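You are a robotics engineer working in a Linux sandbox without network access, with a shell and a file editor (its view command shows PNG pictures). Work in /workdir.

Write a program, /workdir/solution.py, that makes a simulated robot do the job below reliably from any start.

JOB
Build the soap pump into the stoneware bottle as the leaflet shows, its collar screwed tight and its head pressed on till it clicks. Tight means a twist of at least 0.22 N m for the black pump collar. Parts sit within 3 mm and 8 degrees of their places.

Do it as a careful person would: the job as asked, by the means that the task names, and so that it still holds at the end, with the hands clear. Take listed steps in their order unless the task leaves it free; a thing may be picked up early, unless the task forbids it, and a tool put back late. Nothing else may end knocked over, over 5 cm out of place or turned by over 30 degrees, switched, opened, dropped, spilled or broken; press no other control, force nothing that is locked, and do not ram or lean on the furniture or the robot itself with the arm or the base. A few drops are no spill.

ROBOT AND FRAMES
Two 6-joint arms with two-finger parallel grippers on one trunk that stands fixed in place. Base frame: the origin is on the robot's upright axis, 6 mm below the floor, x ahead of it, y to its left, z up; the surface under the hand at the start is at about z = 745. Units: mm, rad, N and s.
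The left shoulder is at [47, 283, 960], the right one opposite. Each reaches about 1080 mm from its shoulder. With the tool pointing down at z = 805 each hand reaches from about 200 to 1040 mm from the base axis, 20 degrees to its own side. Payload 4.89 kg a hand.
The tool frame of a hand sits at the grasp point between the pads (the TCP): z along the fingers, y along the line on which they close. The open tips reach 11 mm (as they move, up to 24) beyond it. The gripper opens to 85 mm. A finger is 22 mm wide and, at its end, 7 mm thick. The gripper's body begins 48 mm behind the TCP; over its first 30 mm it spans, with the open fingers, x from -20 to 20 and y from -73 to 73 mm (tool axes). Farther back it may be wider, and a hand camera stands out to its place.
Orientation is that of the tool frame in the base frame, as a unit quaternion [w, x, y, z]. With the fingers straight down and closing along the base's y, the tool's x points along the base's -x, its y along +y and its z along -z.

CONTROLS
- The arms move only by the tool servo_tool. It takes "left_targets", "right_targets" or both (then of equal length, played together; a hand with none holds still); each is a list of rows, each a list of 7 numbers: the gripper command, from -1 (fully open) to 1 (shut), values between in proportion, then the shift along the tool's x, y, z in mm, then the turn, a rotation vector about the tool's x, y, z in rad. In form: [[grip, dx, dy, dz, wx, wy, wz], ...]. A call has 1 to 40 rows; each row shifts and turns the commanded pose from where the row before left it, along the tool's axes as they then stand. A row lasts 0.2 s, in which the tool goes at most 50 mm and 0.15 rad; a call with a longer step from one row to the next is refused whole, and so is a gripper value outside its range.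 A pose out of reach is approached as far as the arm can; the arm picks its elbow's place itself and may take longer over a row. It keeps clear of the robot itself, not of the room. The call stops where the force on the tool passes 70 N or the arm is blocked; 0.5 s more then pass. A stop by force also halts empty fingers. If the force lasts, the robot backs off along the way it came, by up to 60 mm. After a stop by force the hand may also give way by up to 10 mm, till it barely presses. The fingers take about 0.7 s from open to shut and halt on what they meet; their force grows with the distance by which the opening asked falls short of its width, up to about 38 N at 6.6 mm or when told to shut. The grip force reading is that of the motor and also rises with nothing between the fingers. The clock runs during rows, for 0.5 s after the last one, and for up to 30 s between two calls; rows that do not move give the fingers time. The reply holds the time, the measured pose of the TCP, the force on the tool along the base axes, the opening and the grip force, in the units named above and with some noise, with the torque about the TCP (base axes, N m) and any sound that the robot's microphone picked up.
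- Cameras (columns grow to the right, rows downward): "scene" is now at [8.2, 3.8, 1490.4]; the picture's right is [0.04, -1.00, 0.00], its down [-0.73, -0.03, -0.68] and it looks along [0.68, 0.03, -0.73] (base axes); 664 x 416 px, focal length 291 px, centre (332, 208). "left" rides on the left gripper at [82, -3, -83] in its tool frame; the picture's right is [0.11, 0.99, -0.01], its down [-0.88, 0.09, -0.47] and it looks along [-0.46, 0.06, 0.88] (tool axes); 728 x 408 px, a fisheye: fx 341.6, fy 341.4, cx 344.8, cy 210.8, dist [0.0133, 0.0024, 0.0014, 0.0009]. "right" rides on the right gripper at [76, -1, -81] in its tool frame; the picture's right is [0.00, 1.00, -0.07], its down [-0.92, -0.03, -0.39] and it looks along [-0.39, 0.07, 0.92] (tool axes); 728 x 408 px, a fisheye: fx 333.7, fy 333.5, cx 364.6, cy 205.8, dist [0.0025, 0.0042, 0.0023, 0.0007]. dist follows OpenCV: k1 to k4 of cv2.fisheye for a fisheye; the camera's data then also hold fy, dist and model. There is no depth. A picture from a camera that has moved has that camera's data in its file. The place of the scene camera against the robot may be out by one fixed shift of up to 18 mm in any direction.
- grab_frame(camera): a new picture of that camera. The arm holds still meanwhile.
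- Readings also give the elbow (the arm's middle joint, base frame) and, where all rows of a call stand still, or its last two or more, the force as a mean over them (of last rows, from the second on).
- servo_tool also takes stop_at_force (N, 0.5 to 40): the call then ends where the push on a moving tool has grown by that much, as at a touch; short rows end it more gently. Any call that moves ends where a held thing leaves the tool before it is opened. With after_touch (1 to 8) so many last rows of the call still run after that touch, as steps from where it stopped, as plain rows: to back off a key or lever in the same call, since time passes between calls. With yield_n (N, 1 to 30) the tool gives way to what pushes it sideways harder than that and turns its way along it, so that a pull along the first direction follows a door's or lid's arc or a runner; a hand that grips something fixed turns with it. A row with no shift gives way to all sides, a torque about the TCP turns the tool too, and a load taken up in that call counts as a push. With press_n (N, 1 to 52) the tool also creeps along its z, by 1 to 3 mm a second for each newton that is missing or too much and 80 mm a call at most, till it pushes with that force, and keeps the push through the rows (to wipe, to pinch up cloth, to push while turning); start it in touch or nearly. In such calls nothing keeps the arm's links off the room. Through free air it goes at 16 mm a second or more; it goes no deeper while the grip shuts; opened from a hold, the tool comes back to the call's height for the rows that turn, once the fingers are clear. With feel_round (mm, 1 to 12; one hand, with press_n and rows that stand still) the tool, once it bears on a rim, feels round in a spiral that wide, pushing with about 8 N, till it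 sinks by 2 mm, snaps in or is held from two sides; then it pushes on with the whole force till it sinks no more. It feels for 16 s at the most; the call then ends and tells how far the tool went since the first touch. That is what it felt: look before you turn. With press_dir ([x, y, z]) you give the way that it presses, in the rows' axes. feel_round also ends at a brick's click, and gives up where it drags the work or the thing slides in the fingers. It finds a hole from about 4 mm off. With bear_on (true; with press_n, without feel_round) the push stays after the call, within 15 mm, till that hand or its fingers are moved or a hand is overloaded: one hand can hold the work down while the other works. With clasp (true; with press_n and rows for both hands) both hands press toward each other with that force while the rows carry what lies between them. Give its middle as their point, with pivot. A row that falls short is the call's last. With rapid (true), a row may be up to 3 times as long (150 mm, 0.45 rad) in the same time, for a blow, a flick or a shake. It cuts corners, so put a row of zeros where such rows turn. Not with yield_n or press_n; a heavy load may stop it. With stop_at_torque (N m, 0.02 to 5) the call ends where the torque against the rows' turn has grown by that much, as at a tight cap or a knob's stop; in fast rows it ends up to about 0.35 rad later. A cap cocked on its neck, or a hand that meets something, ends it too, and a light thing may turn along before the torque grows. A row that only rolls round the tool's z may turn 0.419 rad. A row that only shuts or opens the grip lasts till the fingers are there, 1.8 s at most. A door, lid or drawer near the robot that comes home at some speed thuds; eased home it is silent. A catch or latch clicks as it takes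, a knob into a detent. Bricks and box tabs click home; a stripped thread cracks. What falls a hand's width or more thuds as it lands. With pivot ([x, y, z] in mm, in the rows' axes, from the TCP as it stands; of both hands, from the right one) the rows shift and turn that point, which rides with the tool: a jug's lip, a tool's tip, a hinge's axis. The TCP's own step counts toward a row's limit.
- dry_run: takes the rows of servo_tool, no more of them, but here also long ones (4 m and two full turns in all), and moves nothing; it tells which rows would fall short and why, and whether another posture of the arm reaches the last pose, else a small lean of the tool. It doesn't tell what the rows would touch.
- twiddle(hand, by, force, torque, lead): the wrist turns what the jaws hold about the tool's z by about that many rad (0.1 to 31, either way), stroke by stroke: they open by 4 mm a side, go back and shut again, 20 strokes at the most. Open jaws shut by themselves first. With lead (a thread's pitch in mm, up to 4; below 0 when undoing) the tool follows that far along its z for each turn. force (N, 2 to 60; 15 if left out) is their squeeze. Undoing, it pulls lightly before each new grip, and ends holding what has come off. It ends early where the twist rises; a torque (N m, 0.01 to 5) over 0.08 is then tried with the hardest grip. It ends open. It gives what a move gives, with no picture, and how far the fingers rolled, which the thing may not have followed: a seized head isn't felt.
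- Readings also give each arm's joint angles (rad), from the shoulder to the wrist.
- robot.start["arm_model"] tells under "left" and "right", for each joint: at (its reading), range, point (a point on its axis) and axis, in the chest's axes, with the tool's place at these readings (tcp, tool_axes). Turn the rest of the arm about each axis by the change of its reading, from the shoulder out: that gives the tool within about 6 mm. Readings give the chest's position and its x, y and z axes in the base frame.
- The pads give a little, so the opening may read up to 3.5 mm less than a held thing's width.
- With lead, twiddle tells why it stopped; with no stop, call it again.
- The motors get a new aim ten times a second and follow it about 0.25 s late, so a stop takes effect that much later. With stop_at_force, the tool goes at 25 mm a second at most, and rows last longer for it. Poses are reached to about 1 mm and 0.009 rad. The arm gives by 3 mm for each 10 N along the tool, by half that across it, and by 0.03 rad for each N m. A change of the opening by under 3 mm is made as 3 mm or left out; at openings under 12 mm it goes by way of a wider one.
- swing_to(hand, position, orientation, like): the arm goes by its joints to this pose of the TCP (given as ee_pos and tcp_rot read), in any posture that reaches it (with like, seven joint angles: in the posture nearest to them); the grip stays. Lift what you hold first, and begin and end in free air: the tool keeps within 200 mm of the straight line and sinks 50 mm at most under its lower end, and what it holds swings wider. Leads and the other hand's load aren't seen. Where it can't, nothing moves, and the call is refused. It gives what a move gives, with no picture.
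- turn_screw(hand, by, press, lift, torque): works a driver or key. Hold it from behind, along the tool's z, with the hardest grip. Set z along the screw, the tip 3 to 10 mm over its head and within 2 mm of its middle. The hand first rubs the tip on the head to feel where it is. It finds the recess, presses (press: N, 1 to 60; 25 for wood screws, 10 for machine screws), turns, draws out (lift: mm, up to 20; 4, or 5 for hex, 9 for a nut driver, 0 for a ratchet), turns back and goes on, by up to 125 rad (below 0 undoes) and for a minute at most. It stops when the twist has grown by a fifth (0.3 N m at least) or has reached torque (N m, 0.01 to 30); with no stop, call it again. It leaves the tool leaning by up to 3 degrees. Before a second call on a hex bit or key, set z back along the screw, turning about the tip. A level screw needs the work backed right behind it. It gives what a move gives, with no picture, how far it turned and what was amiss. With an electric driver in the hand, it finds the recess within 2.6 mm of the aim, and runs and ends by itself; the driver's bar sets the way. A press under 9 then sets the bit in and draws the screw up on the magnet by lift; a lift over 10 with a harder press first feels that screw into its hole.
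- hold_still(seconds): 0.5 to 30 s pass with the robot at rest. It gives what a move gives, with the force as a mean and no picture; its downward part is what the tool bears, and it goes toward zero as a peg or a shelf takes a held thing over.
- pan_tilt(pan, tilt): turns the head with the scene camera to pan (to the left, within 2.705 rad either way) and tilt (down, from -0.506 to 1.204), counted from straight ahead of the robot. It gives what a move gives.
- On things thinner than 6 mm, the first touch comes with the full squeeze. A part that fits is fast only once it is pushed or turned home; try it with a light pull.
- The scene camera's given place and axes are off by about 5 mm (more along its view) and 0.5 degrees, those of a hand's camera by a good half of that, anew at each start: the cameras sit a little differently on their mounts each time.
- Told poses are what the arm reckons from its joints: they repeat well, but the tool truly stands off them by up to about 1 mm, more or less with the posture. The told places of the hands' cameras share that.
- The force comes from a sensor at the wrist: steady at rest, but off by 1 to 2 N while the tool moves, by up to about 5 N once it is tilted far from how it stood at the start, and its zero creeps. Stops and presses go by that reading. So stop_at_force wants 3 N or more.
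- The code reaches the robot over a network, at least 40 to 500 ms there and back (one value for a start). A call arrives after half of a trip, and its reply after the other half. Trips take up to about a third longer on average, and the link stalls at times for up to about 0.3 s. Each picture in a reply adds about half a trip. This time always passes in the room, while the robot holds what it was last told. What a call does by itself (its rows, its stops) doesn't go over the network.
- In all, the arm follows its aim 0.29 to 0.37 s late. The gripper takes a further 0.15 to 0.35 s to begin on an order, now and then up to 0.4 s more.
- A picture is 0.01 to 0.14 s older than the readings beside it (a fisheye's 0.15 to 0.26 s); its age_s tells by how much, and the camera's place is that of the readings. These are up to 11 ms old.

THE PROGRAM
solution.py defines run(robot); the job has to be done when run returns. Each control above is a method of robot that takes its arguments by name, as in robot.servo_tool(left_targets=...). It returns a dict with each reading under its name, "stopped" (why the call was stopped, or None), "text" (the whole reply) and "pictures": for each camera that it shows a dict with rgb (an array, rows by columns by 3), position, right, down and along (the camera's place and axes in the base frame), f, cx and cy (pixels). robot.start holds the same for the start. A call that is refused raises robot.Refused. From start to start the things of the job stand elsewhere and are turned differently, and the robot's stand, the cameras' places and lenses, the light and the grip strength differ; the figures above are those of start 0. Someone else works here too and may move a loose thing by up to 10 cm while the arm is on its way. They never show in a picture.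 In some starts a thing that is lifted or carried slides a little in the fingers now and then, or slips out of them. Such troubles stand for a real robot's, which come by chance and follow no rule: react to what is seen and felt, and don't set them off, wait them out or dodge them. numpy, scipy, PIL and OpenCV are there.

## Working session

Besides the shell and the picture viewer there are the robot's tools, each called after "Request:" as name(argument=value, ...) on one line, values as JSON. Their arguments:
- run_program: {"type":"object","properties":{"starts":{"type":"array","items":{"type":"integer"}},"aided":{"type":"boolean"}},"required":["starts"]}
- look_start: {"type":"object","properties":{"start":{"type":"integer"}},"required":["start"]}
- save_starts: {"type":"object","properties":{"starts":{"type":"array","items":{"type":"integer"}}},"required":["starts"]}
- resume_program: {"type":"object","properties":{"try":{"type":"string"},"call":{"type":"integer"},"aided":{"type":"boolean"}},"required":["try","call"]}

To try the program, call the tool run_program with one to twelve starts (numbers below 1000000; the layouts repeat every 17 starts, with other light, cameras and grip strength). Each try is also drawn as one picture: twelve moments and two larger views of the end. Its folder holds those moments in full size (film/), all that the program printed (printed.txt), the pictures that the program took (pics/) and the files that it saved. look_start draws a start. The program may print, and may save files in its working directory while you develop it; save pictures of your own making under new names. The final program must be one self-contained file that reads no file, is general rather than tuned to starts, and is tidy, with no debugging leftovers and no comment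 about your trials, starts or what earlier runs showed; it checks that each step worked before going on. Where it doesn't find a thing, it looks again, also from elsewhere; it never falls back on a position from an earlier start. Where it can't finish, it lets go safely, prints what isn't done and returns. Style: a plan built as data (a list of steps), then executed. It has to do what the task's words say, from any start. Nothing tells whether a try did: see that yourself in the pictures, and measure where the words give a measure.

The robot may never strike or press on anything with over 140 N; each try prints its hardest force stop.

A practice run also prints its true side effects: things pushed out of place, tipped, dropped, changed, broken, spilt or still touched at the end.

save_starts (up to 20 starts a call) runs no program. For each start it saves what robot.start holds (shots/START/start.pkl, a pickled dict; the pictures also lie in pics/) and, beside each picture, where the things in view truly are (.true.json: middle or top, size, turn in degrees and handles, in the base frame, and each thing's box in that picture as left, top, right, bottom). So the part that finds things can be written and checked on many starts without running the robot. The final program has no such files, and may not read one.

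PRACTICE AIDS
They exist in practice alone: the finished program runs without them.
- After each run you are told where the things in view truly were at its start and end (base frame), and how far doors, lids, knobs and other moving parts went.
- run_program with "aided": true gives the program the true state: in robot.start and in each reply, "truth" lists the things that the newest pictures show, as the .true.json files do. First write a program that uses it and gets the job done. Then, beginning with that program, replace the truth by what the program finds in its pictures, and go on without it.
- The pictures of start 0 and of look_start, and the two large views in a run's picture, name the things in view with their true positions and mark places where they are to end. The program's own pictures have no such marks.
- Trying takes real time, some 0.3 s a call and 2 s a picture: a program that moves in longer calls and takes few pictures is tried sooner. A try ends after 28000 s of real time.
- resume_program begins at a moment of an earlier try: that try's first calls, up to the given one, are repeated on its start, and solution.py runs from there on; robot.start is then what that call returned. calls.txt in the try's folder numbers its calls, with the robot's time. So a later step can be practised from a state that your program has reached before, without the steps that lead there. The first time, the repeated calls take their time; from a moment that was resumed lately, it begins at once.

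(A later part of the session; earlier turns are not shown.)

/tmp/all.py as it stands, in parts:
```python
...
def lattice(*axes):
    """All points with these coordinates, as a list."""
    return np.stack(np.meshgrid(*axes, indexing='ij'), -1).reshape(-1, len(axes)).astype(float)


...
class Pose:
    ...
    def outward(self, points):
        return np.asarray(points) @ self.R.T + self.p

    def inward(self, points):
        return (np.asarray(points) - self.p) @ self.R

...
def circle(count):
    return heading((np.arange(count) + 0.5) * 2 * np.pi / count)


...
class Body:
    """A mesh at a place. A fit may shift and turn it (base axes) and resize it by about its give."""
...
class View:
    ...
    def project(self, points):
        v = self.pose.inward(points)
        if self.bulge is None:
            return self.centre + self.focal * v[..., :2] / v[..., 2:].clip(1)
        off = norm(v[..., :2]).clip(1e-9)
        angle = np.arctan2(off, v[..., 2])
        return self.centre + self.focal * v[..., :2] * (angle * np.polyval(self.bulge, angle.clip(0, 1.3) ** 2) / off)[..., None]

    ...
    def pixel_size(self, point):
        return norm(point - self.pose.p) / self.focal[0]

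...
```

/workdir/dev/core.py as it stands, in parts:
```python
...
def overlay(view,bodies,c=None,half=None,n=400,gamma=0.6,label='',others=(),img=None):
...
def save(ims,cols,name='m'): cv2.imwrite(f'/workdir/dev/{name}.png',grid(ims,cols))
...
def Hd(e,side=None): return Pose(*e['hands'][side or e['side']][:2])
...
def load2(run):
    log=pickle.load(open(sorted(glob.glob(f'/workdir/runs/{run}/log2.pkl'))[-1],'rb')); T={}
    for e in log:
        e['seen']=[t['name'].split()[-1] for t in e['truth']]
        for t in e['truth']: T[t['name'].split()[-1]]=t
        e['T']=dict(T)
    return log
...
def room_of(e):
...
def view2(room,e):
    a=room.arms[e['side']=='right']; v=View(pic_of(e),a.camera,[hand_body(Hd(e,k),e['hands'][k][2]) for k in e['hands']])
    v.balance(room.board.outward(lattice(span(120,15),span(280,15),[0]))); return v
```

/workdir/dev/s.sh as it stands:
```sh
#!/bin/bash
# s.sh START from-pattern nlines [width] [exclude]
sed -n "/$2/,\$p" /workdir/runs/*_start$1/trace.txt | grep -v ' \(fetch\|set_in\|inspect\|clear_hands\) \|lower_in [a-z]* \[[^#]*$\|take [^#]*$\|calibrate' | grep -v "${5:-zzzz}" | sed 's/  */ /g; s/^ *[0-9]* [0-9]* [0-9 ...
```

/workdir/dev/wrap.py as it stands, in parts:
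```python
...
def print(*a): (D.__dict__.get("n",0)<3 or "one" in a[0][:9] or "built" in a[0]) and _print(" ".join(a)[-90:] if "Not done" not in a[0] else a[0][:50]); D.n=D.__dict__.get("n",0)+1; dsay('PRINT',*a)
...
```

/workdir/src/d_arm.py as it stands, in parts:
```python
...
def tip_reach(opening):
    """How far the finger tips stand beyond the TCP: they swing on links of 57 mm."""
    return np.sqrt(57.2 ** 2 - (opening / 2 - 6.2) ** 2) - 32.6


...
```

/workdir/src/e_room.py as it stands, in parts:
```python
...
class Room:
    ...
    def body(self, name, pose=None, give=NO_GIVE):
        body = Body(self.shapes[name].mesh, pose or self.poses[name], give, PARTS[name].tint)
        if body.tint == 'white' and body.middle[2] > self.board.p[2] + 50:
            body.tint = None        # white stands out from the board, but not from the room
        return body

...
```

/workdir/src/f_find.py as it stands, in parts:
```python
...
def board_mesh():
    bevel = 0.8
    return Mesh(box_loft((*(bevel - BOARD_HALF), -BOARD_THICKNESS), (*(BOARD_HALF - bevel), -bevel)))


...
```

View /workdir/runs/042_start153/film.png

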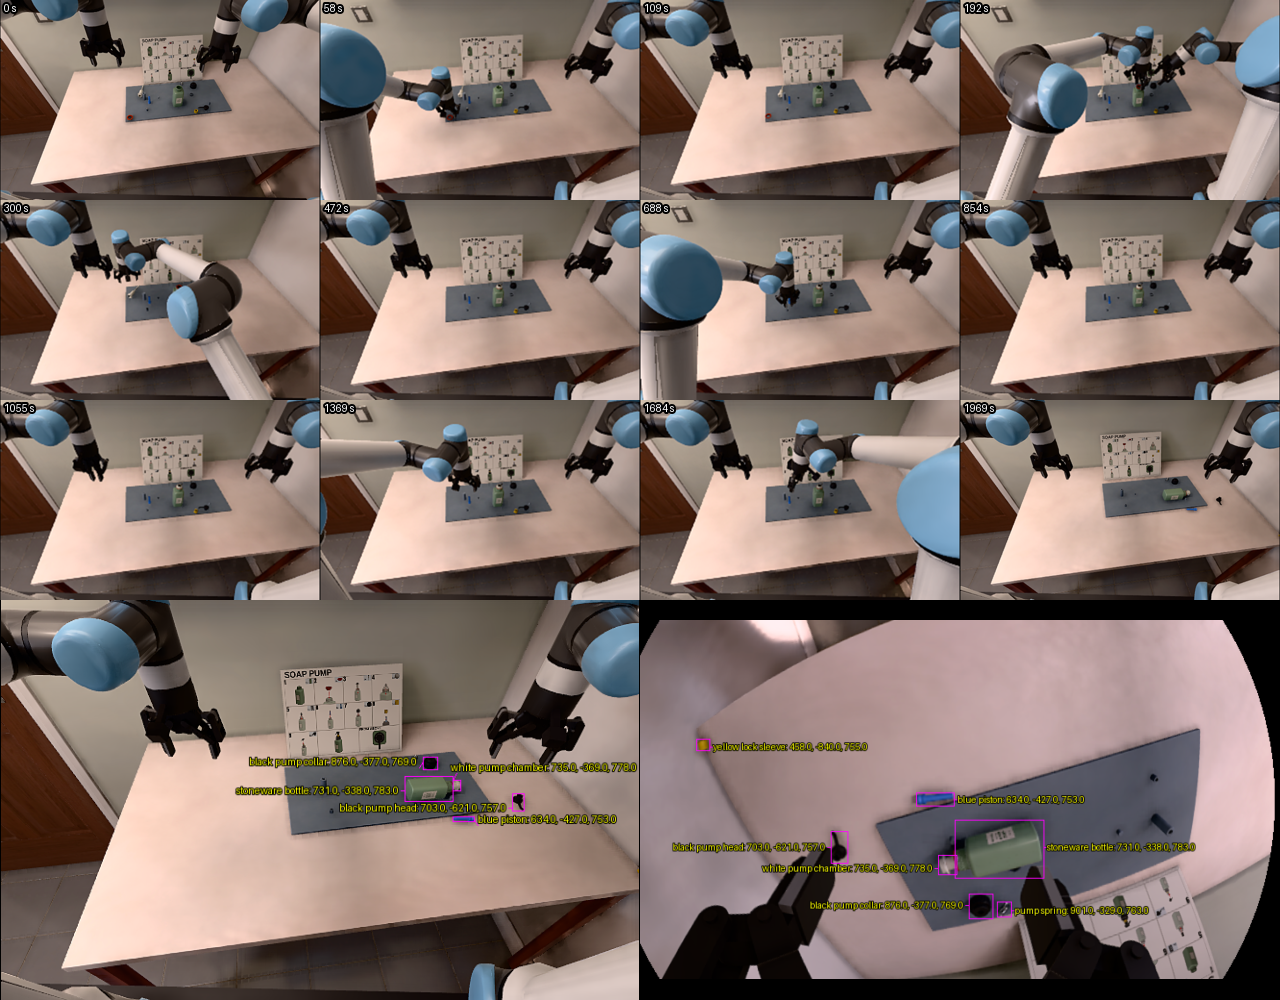

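```bash
cd /workdir && sed -i 's#/workdir/runs/\*_start$1/trace.txt#$(ls /workdir/runs/*_start$1/trace.txt | tail -1)#' dev/s.sh; grep -B9 -A3 'ball has slipped' runs/042_start153/trace.txt | grep -v try_at | cut -c1-170; dev/s.sh 149 'install seal' 16 130 'try_at\|track_bottle\|install\|find_again\|spot seal #'; dev/s.sh 149 'install spring' 24 130 'try_at\|track_bottle\|install'; dev/s.sh 151 'dev drop ball' 14 130 'try_at\|track_bottle\|install'
```

```text
 784 1720 1225       spot ball ([609.2  75.  753. ]) #203 -> P[611.2  75.7 753. ] tilt 0.0 az -1 m0.69 | err [ 343.2 -778.3  747.3] tilt 0/70
 788 1728 1230     track ball #204 -> True m0.69 | err [ 343.2 -778.3  747.3] tilt 0/70
 788 1728 1230     take left ball w11 lean 0 pad [ 0.   0.  -3.4]
 790 1734 1235       STOP 9 (left hand): force 
 793 1739 1247     take left ball w11 lean 0 pad [ 0.   0.  -3.4] #204 -> None m0.69 opening 11.9
 793 1739 1247   set_in left
 794 1743 1265     STOP 16 (left hand): the held thing left the tool [('left', array([611.7,  75. , 820.9]))]
 794 1743 1265     SOUND heard: thud
 794 1743 1265 PRINT let the ball into the chamber: the ball has slipped out of the fingers
 794 1743 1265 clear_hands 
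 797 1752 1270 install ball
 801 1765 1277   inspect right ball
track seal #9 -> True m0.65 | err [-0.4 -1.0 -0.7] tilt 0/4
STOP 7 (left hand): force 
STOP 3 (left hand): force 
!! the fingers did not get hold of the seal
spot seal ([536.3 134.1 742.7]) #17 -> P[536.6 134.1 742.7] tilt 0.0 az -4 m0.51 | err [-0.4 -0.9 -0.7] tilt 0/4
track seal #18 -> True m0.65 | err [-0.6 -0.9 -0.7] tilt 0/4
STOP 6 (left hand): force 
STOP 3 (left hand): force 
!! the fingers did not get hold of the seal
spot seal ([536.4 134.0 742.7]) #26 -> P[536.7 134.0 742.7] tilt 0.0 az -5 m0.51 | err [-0.3 -1.0 -0.7] tilt 0/4
track seal #27 -> True m0.64 | err [-0.3 -1.1 -0.7] tilt 0/4
STOP 12 (left hand): force 
take left seal w34 lean 0 pad [0.0 0.0 -5.] #27 -> None m0.64 opening 15.2
track_load left #29 -> 0.54 m0.55 inhand [1.5 0.1 23.9] rel [1.0 0.6] h 158.6 tilt 5.0 | err [-1.4 0.6 1.5] tilt 5/8
track_load left #31 -> 0.58 m0.58 inhand [1.2 -0.0 24.7] rel [0.1 -0.1] h 142.3 tilt 1.7 | err [-1.2 0.9 0.0 ] tilt 2/4
track_load left #33 -> 0.58 m0.58 inhand [0.8 0.1 24.9] rel [-0.3 -0.0 ] h 143.5 tilt 0.2 | err [-1.3 0.7 0.0 ] tilt 0/3
track spring #73 -> True m0.50 | err [-0.2 -0.6 0.1] tilt 0/0
take right spring w15 lean 0 pad [0.0 0.0 -5.] #73 -> None m0.50 opening 15.2
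!! dev drop spring
find_again spring
spot spring #77 -> P[741.9 50.2 751.1] tilt 0.0 az -2 m0.14 | err [-136.1 285.2 14.1] tilt 0/90
spot spring ([741.9 50.2 751.1]) #81 -> None m0.17 
spot spring #81 -> P[735.3 -237.0 758.6] tilt 90.0 az -151 m0.14 | err [-149.0 9.5 8.6] tilt 90/90
spot spring ([729.0 -225.5 751.1]) #85 -> None m0.21 
spot spring #93 -> P[629.7 -304.1 758.6] tilt 90.0 az -155 m0.36 | err [-253.7 -57.3 8.6] tilt 90/90
spot spring ([624.3 -292.3 751.1]) #97 -> P[620.1 -280.7 758.5] tilt 90.0 az 23 m0.32 | err [-252.8 -57.7 8.5] tilt 90/90
track head #98 -> True m0.65 | err [-0.2 0.8 0.2] tilt 0/0 yaw 0.8
take right head w28 lean 0 pad [0.0 0.0 -4.] #98 -> None m0.65 opening 28.0
!! dev drop head
track spring #99 -> False m0.12 | err [-252.8 -57.7 8.5] tilt 90/90
find_again spring
spot spring #103 -> P[871.7 -251.3 750.2] tilt 90.0 az -180 m0.13 | err [-6.3 -3.3 0.2] tilt 90/90
spot spring ([871.7 -238.3 742.7]) #107 -> None m0.21 
spot spring #107 -> P[619.3 46.2 751.1] tilt 0.0 az -13 m0.13 | err [-258.7 281.2 14.1] tilt 0/90
spot spring ([619.3 46.2 751.1]) #111 -> None m0.15 
spot spring #119 -> P[617.7 -283.7 751.1] tilt 0.0 az -5 m0.20 | err [-260.3 -48.7 14.1] tilt 0/90
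spot spring ([617.7 -283.7 751.1]) #123 -> None m0.24 
spot spring #123 -> None m0.20 
spot spring #129 -> None m0.14 
spot spring #139 -> None m0.27 
!! dev drop ball
find_again ball
spot ball #35 -> P[785.5 27.1 752.1] tilt 0.0 az -11 m0.53 | err [-0.5 0.1 1.5] tilt 0/105
spot ball ([785.5 27.1 752.1]) #39 -> P[786.2 26.0 752.1] tilt 0.0 az -9 m0.53 | err [0.2 -1.0 1.5] tilt 0/105
track piston #40 -> True m0.68 | err [-0.2 -0.8 1.5] tilt 0/0
take left piston w11 lean 42 pad [0.0 -0.0 -9.] #40 -> None m0.68 opening 10.9
!! dev drop piston
!! no hand can get at the ball
!! no hand can get at the ball
!! no hand can get at the ball
!! no hand can get at the ball
!! no hand can get at the ball
```

```bash
cd /workdir && grep 'take left seal' runs/042_start149/trace.txt | cut -c1-80 | head -4; cd dev; cat > t39.py <<'EOF'
from core import *
log=load2('042_start149'); ims=[]
for i in (9,18,27):
    e=log[i]; room=room_of(e); v=view2(room,e); h=Hd(e,'left'); b=Body(board_mesh(),room.board,size=room.scale)
    P=room.board.inward(h.outward([(x,y,tip_reach(48)) for x in (-11,11) for y in (-31.5,-24,24,31.5)]))
    print(room.board.inward(h.p),room.board.R.T@h.x,room.board.R.T@h.z,room.board.inward(room.poses['seal'].p),room.half,P[:,0].max(),room.board.inward(e['T']['seal']['centre']))
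    ims.append(overlay(v,[room.body('seal')],None,50,500,.7,str(i)))
    uv=v.project(room.body('seal').middle); k=500/(100/v.pixel_size(room.body('seal').middle))
    for p in v.project(room.board.outward(lattice([-room.half[0]],np.arange(220,301,5),[0]))): cv2.circle(ims[-1],tuple(int(x) for x in 250-k*(p-uv)),1,(0,0,255),-1)
save(ims,3)
EOF
python t39.py
```

```text
  27   44   71     take left seal w34 lean 0 pad [ 0.  0. -5.]
  65  113  123     take left seal w34 lean 0 pad [ 0.  0. -5.]
 103  182  172     take left seal w34 lean 0 pad [ 0.  0. -5.]
 108  193  181     take left seal w34 lean 0 pad [ 0.  0. -5.] #27 -> None m0.64
[-153.92  268.16   63.13] [-1. -0.  0.] [-0. -0. -1.] [-154.09  269.77   -8.38] [139.61 297.84] -142.84642666688356 [-153.67  271.35   -3.07]
[-154.37  270.1    63.43] [-1. -0.  0.] [-0. -0. -1.] [-154.1   270.48   -8.35] [139.61 297.84] -143.29430939402627 [-153.67  271.35   -3.07]
[-155.53  269.29   63.33] [-1.  0.  0.] [-0. -0. -1.] [-154.08  270.41   -8.35] [139.61 297.84] -144.55019223364255 [-153.67  271.35   -3.07]
```

View /workdir/dev/m.png

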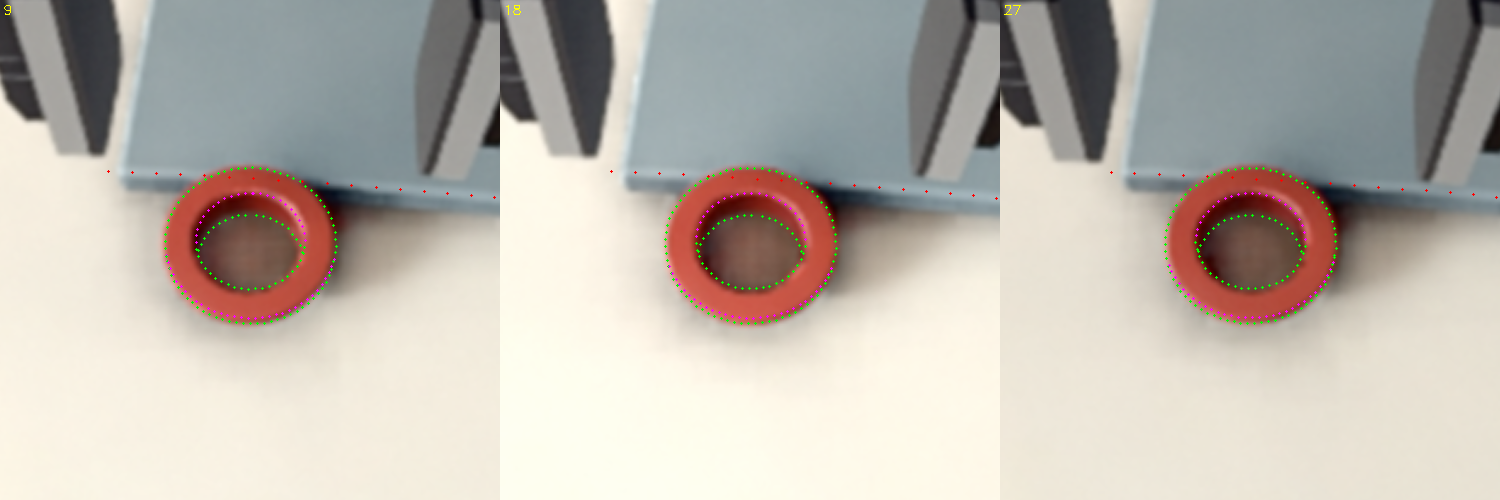

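```bash
cd /workdir && wc -l src/*.py && cat mk.sh && cat src/a_geometry.py src/b_shapes.py
```

```text
  142 src/a_geometry.py
  188 src/b_shapes.py
  278 src/c_sight.py
  198 src/d_arm.py
  174 src/e_room.py
  272 src/f_find.py
  163 src/g_ways.py
  470 src/h_steps.py
   53 src/i_plan.py
 1938 total
#!/bin/bash
cd /workdir
if [ "$1" = final ]; then cat src/*.py > solution.py; else cat src/*.py dev/wrap.py $1 > solution.py; fi
python -c "import solution" && wc -l solution.py
"""Build the soap pump into the stoneware bottle, as its leaflet shows.

Units are mm, rad and N, and places are in the base frame unless said otherwise.
"""
import re
from copy import copy
from dataclasses import dataclass, replace
from functools import cached_property, lru_cache
from itertools import islice, product

import cv2
import numpy as np
from numpy.lib.stride_tricks import sliding_window_view
from scipy.spatial.transform import Rotation

# ---------------------------------------------------------------- geometry

X, Y, Z = np.eye(3)
DEG = np.pi / 180


def norm(v):
    return np.linalg.norm(v, axis=-1)


def dot(a, b):
    return (a * b).sum(-1)


def unit(v):
    v = np.asarray(v, float)
    return v / np.maximum(norm(v), 1e-12)[..., None]


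def turn(vector):
    """The rotation matrix of a rotation vector."""
    return cv2.Rodrigues(np.asarray(vector, float))[0]


def turn_vector(matrix):
    return Rotation.from_matrix(matrix).as_rotvec()


def angle_between(a, b):
    return np.arctan2(norm(np.cross(a, b)), np.dot(a, b))


def turn_onto(a, b):
    """The least rotation that takes direction a to direction b."""
    return turn(unit(np.cross(a, b)) * angle_between(a, b))


def wrap(angle):
    return (angle + np.pi) % (2 * np.pi) - np.pi


def azimuth(v):
    return np.arctan2(v[1], v[0])


def heading(angle):
    return np.stack([np.cos(angle), np.sin(angle), np.zeros_like(angle)], -1)


def axes_from(z, x):
    """Axes with the given z, and with their x as near to the given one as it can be."""
    z = unit(z)
    y = np.cross(z, x)
    if norm(y) < 1e-6:
        y = np.cross(z, np.eye(3)[np.argmin(abs(z))])
    y = unit(y)
    return np.column_stack([np.cross(y, z), y, z])


def lattice(*axes):
    """All points with these coordinates, as a list."""
    return np.stack(np.meshgrid(*axes, indexing='ij'), -1).reshape(-1, len(axes)).astype(float)


def span(reach, step):
    count = int(reach / step)
    return np.arange(-count, count + 1) * step


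class Pose:
    """A place p with axes R (as columns)."""

    def __init__(self, p=(0, 0, 0), R=np.eye(3)):
        self.p, self.R = np.array(p, float), np.array(R, float)
        self.x, self.y, self.z = self.R.T

    def __matmul__(self, other):
        return Pose(self.outward(other.p), self.R @ other.R)

    def inverse(self):
        return Pose(-self.p @ self.R, self.R.T)

    def outward(self, points):
        return np.asarray(points) @ self.R.T + self.p

    def inward(self, points):
        return (np.asarray(points) - self.p) @ self.R

    def shifted(self, by):
        return Pose(self.p + by, self.R)

    def nudged(self, change):
        """Shifted by change[:3] and turned by change[3:], both in its own axes."""
        return self @ Pose(change[:3], turn(change[3:]))


def spun(pose, centre, rotation):
    """The pose turned about a point."""
    return Pose(centre + rotation @ (pose.p - centre), rotation @ pose.R)


@dataclass
class Block:
    """A box whose upright edges are rounded; with the full radius it is a cylinder."""
    pose: Pose
    half: tuple
    radius: float = 0.0

    def distance(self, points):
        q = abs(self.pose.inward(points)) - self.half
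        a, b, up = q[..., 0] + self.radius, q[..., 1] + self.radius, q[..., 2]
        side = np.hypot(a.clip(0), b.clip(0)) + np.maximum(a, b).clip(max=0) - self.radius
        return np.hypot(side.clip(0), up.clip(0)) + np.maximum(side, up).clip(max=0)


def gap_to(blocks, points):
    return min(block.distance(points).min() for block in blocks)


def box(pose, low, high):
    return Block(pose @ Pose(np.add(low, high) / 2), np.subtract(high, low) / 2)


def cylinder(pose, low, high, radius):
    return Block(pose @ Pose(Z * (low + high) / 2), (radius, radius, (high - low) / 2), radius)


# ---------------------------------------------------------------- shapes

class Mesh:
    """A surface of quads. Each loft is a closed run of rings: up the outside, down the inside."""

    def __init__(self, *lofts):
        self.lofts = lofts
        edges, faces = [], []
        for a in lofts:
            b, d = np.roll(a, -1, 1), np.roll(a, -1, 0)
            c = np.roll(b, -1, 0)
            normal, middle = unit(np.cross(c - a, d - b).round(6)), (a + b + c + d) / 4
            faces += [np.stack(corners, 2).reshape(-1, 3, 3) for corners in ((a, b, c), (a, c, d))]
            for end, axis in ((b, 0), (d, 1)):
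                beside = np.roll(normal, 1, axis)
                convex = (dot(middle - (a + end) / 2, beside) < -1e-6) & (norm(normal) > 0.5)
                edges.append(np.stack([a, end, normal, beside], 2)[convex & (norm(end - a) > 1e-6)])
        self.starts, self.ends, self.left, self.right = np.vstack(edges).transpose(1, 0, 2)
        self.sharp = dot(self.left, self.right) < np.cos(50 * DEG)
        faces = np.vstack(faces)
        self.faces = faces[norm(np.cross(faces[:, 1] - faces[:, 0], faces[:, 2] - faces[:, 0])) > 1e-6]
        self.middle = (self.starts.min(0) + self.starts.max(0)) / 2
        self.radius = norm(self.starts - self.middle).max()

    def squashed(self, share):
        return Mesh(*(loft * (1, share, 1) for loft in self.lofts))

    def edges_from(self, eye, spacing):
        """Points spread over the edges that face the eye: where they are, the way of their edge,
        the way out of the body, and whether they lie on its outline."""
        facing = [dot(eye - self.starts, side) > 0 for side in (self.left, self.right)]
        outline = facing[0] != facing[1]
        chosen = np.flatnonzero(outline | facing[0] & self.sharp)
        lengths = norm(unit(self.starts[chosen] - eye) - unit(self.ends[chosen] - eye))
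        marks = np.cumsum([0, *lengths])
        place = np.interp(np.arange(spacing / 2, marks[-1], spacing), marks, np.arange(len(marks)))
        i = chosen[place.astype(int)]
        along = self.ends[i] - self.starts[i]
        return self.starts[i] + along * (place % 1)[:, None], unit(along), self.left[i] + self.right[i], outline[i]

    def hides(self, eye, points, slack=1.5):
        """Which points lie behind the body, by more than the slack, as seen from the eye."""
        rays, hidden = points - eye, np.zeros(len(points), bool)
        near = norm(np.cross(unit(rays), self.middle - eye)) < self.radius
        if near.any():
            corners = (self.faces - eye).astype(np.float32)
            duals = np.cross(np.roll(corners, -1, 1), np.roll(corners, -2, 1))
            volumes = dot(duals[:, 0], corners[:, 0])
            duals = duals[volumes < -1] / volumes[volumes < -1, None, None]
            rays = (rays - slack * unit(rays))[near].T.astype(np.float32)
            a, b, c = (duals[:, k] @ rays for k in range(3))
            hidden[near] = ((a >= 0) & (b >= 0) & (c >= 0) & (a + b + c > 1)).any(0)
        return hidden


def circle(count):
    return heading((np.arange(count) + 0.5) * 2 * np.pi / count)


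def turned_loft(profile, count=32):
    """Rings of (height, radius), or squares of (height, half width, radius of the corners)."""
    ring = circle(count)
    return np.array([ring * p[-1] + np.sign(ring) * (p[1] - p[-1]) + Z * p[0] for p in profile])


def box_loft(low, high):
    cube = np.sign(turned_loft(((-1, 0), (-1, 1), (1, 1), (1, 0)), 4))
    return np.add(low, (cube + 1) / 2 * np.subtract(high, low))


def tube_loft(path, radius):
    path = np.array(path, float)
    rings = [p + radius * circle(12) @ axes_from(way, Y).T for p, way in zip(path, np.gradient(path, axis=0))]
    return np.array([0 * rings[0] + path[0], *rings, 0 * rings[0] + path[-1]])


# A part's frame sits in the middle of its foot, with z up its axis as it is built in, and x
# toward its label or nozzle. The board's sits in the middle of its top, with x toward the leaflet.
# Sizes are nominal: their common scale is measured on the board.

BOARD_HALF, BOARD_THICKNESS = np.array([150.0, 320.0]), 9.0
PEGS = ((-85, 190, 5.5, 14), (10, 200, 9.8, 56), (10, 110, 5, 10), (10, -110, 12.8, 8), (-85, -200, 4.7, 12.3))
NOZZLE, NOZZLE_RADIUS = ((13, 0, 18.7), (37.5, 0, 18), (47, 0, 12.8)), 3.4
LABEL = ((28.75, -16.3, 35.8), (28.95, 16.3, 80.1))
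PROFILES = {      # up the outside, then down the inside
    'bottle': (((0, 26.8, 10.5), (2.4, 28.8, 12.5), (110, 28.8, 12.5), (112.9, 28.2, 12.8), (116.8, 17.8),
                (121, 17.8), (124, 18.3), (136.7, 18.3), (137.8, 17.6)),
               ((137.8, 14.4), (136.8, 13.4), (110, 13.4), (110, 0), (0, 0))),
    'seal': (((0, 13.2), (7, 13.2), (7, 18), (9.8, 18)), ((9.8, 11.5), (0, 11.7))),
    'chamber': (((0, 3.1), (71.6, 3.1), (82, 11.1), (124, 11.1), (124, 17), (127, 17), (127, 12.4), (135, 12.4)),
                ((135, 9.3), (95, 9), (95, 0), (0, 0))),
    'ball': (tuple((5.5 - 5.5 * np.cos(a), 5.5 * np.sin(a)) for a in np.linspace(0, np.pi, 15)), ()),
    'spring': (((0, 8.2), (28, 8.2)), ((28, 0), (0, 0))),
    'piston': (((0, 8.3), (13, 8.3), (13, 5.3), (57.5, 5.3)), ((57.5, 2.7), (13, 2.7), (13, 0), (0, 0))),
    'collar': (((0, 22.1), (20, 22.1), (21, 21.1), (21, 16), (29.2, 16), (30.2, 14.7)),
               ((30.2, 6.2), (20, 6.2), (20, 19.5), (0, 19.5))),
    'sleeve': (((0, 9.9), (0.6, 10.5), (15.8, 10.5)), ((15.8, 6.05), (0, 6.05))),
    'head': (((0, 8.5), (14.9, 8.5), (14.9, 14.7), (22.4, 14.7), (24, 13.8)), ((24, 0), (14, 0), (14, 5.6), (0, 5.6))),
}


class Shape:
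    """A part's form at its true size: as a mesh to see it, as blocks and points to keep clear."""

    def __init__(self, name, scale):
        outside, inside = ([np.array(p, float) * scale for p in run] for run in PROFILES[name])
        lofts = [turned_loft(outside + inside)]
        self.height = outside[-1][0]
        self.blocks = [Block(Pose(Z * (a[0] + b[0]) / 2), (wide[1], wide[1], (b[0] - a[0]) / 2), wide[-1])
                       for a, b in zip(outside, outside[1:]) if b[0] > a[0]
                       for wide in [a if a[1] > b[1] else b]]
        if name == 'ball':
            self.blocks = [cylinder(Pose(), 0, self.height, self.height / 2)]
        if name == 'head':
            lofts.append(tube_loft(NOZZLE, NOZZLE_RADIUS) * scale)
            bends = np.array(NOZZLE) * scale
            self.blocks += [cylinder(Pose(a, axes_from(b - a, Y)), 0, norm(b - a), NOZZLE_RADIUS * scale)
                            for a, b in zip(bends, bends[1:])]
        if name == 'bottle':
            lofts.append(box_loft(*LABEL) * scale)
        rings = turned_loft(outside, 16)
        runs = [np.linspace(a, b, int((b - a)[0, 2] / 10) + 2) for a, b in zip(rings, rings[1:])]
        self.points = np.unique(np.vstack([run.reshape(-1, 3) for run in runs + lofts[1:]]), axis=0)
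        self.mesh = Mesh(*lofts)


@dataclass(frozen=True)
class Grip:
    """A place by which a part can be taken: across a round stretch, or from end to end."""
    height: float
    width: float
    ahead: float = 0            # a stretch that lies ahead of the axis runs along x
    end_to_end: bool = False


@dataclass(frozen=True)
class Part:
    """How a part looks, how it is held and where it goes. Lengths are nominal, angles in degrees."""
    tint: str
    rests: tuple                # the tilts at which it can lie on a flat top, the handiest first
    bulk: float                 # how far up it its bulk is
    grips: tuple                # where it can be taken; it is set in by the first
    depth: float = 0            # how far the finger tips reach past that place
    onto: str = None            # the part with whose top it is lined up
    seat: float = 0             # its foot's height over the bottle's, once it is home
    let_go: tuple = ()          # the least and the most of that height at which it is let go
    push: float = 0             # the force with which it is set in
    lean: float = 20            # how far the hand may lean from its axis for that
    entries: tuple = (0,)       # how far up it are the places that have to find the opening
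    soft: bool = False          # it squashes in the grip
    faced: bool = False         # it has a front, which has to face the right way
    snug: bool = False          # once home, it has no play on the bottle
    sunk: bool = False          # it ends inside the chamber

    @property
    def width(self):
        return self.grips[0].width

    @property
    def shiny(self):
        """It mirrors the room, so that its edges are too faint to be measured from one side."""
        return self.tint == 'steel'


PARTS = {
    'bottle': Part('green', (0,), bulk=60, grips=(Grip(60, 57.6),), faced=True),
    'seal': Part('red', (0, 180), bulk=6, grips=(Grip(8.4, 36), Grip(1, 26.4)), depth=5,
                 onto='bottle', seat=130.8, let_go=(133, 143), push=5, lean=6, soft=True, snug=True),
    'chamber': Part('white', (83.6,), bulk=114,
                    grips=(Grip(125.5, 33.6), Grip(108, 22.2), Grip(90, 22.2), Grip(58, 6.2)), depth=5,
                    onto='seal', seat=16.6, let_go=(30, 48), push=32, lean=90, entries=(0, 72), snug=True),
    'ball': Part('steel', (0,), bulk=5.5, grips=(Grip(5.5, 11),), depth=3.4,
                 onto='chamber', seat=96.2, let_go=(146, 153), push=4, lean=12, sunk=True),
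    'spring': Part('steel', (0, 90), bulk=14, grips=(Grip(22, 16.4), Grip(14, 28, end_to_end=True)), depth=5,
                   onto='chamber', seat=102.5, let_go=(137, 145), push=6, sunk=True),
    'piston': Part('blue', (0, 94), bulk=24,
                   grips=(Grip(48, 10.7), Grip(6.5, 16.6), Grip(28.7, 57.5, end_to_end=True)), depth=9,
                   onto='chamber', seat=131, let_go=(129, 146), push=12),
    'collar': Part('black', (0, 90, 180), bulk=14, grips=(Grip(14, 44.6),), depth=7,
                   onto='piston', seat=125.7, let_go=(130, 137), push=10, snug=True),
    'sleeve': Part('yellow', (0, 90), bulk=8, grips=(Grip(11, 21), Grip(7.9, 15.8, end_to_end=True)), depth=5,
                   onto='piston', seat=155.7, let_go=(154, 170), push=8),
    'head': Part('black', (0, 67, -67, 180), bulk=17,
                 grips=(Grip(19, 29.8), Grip(6, 17), Grip(18.3, 6.8, ahead=28)), depth=6,
                 onto='piston', seat=172.8, let_go=(172, 185), push=18, faced=True),
}
```

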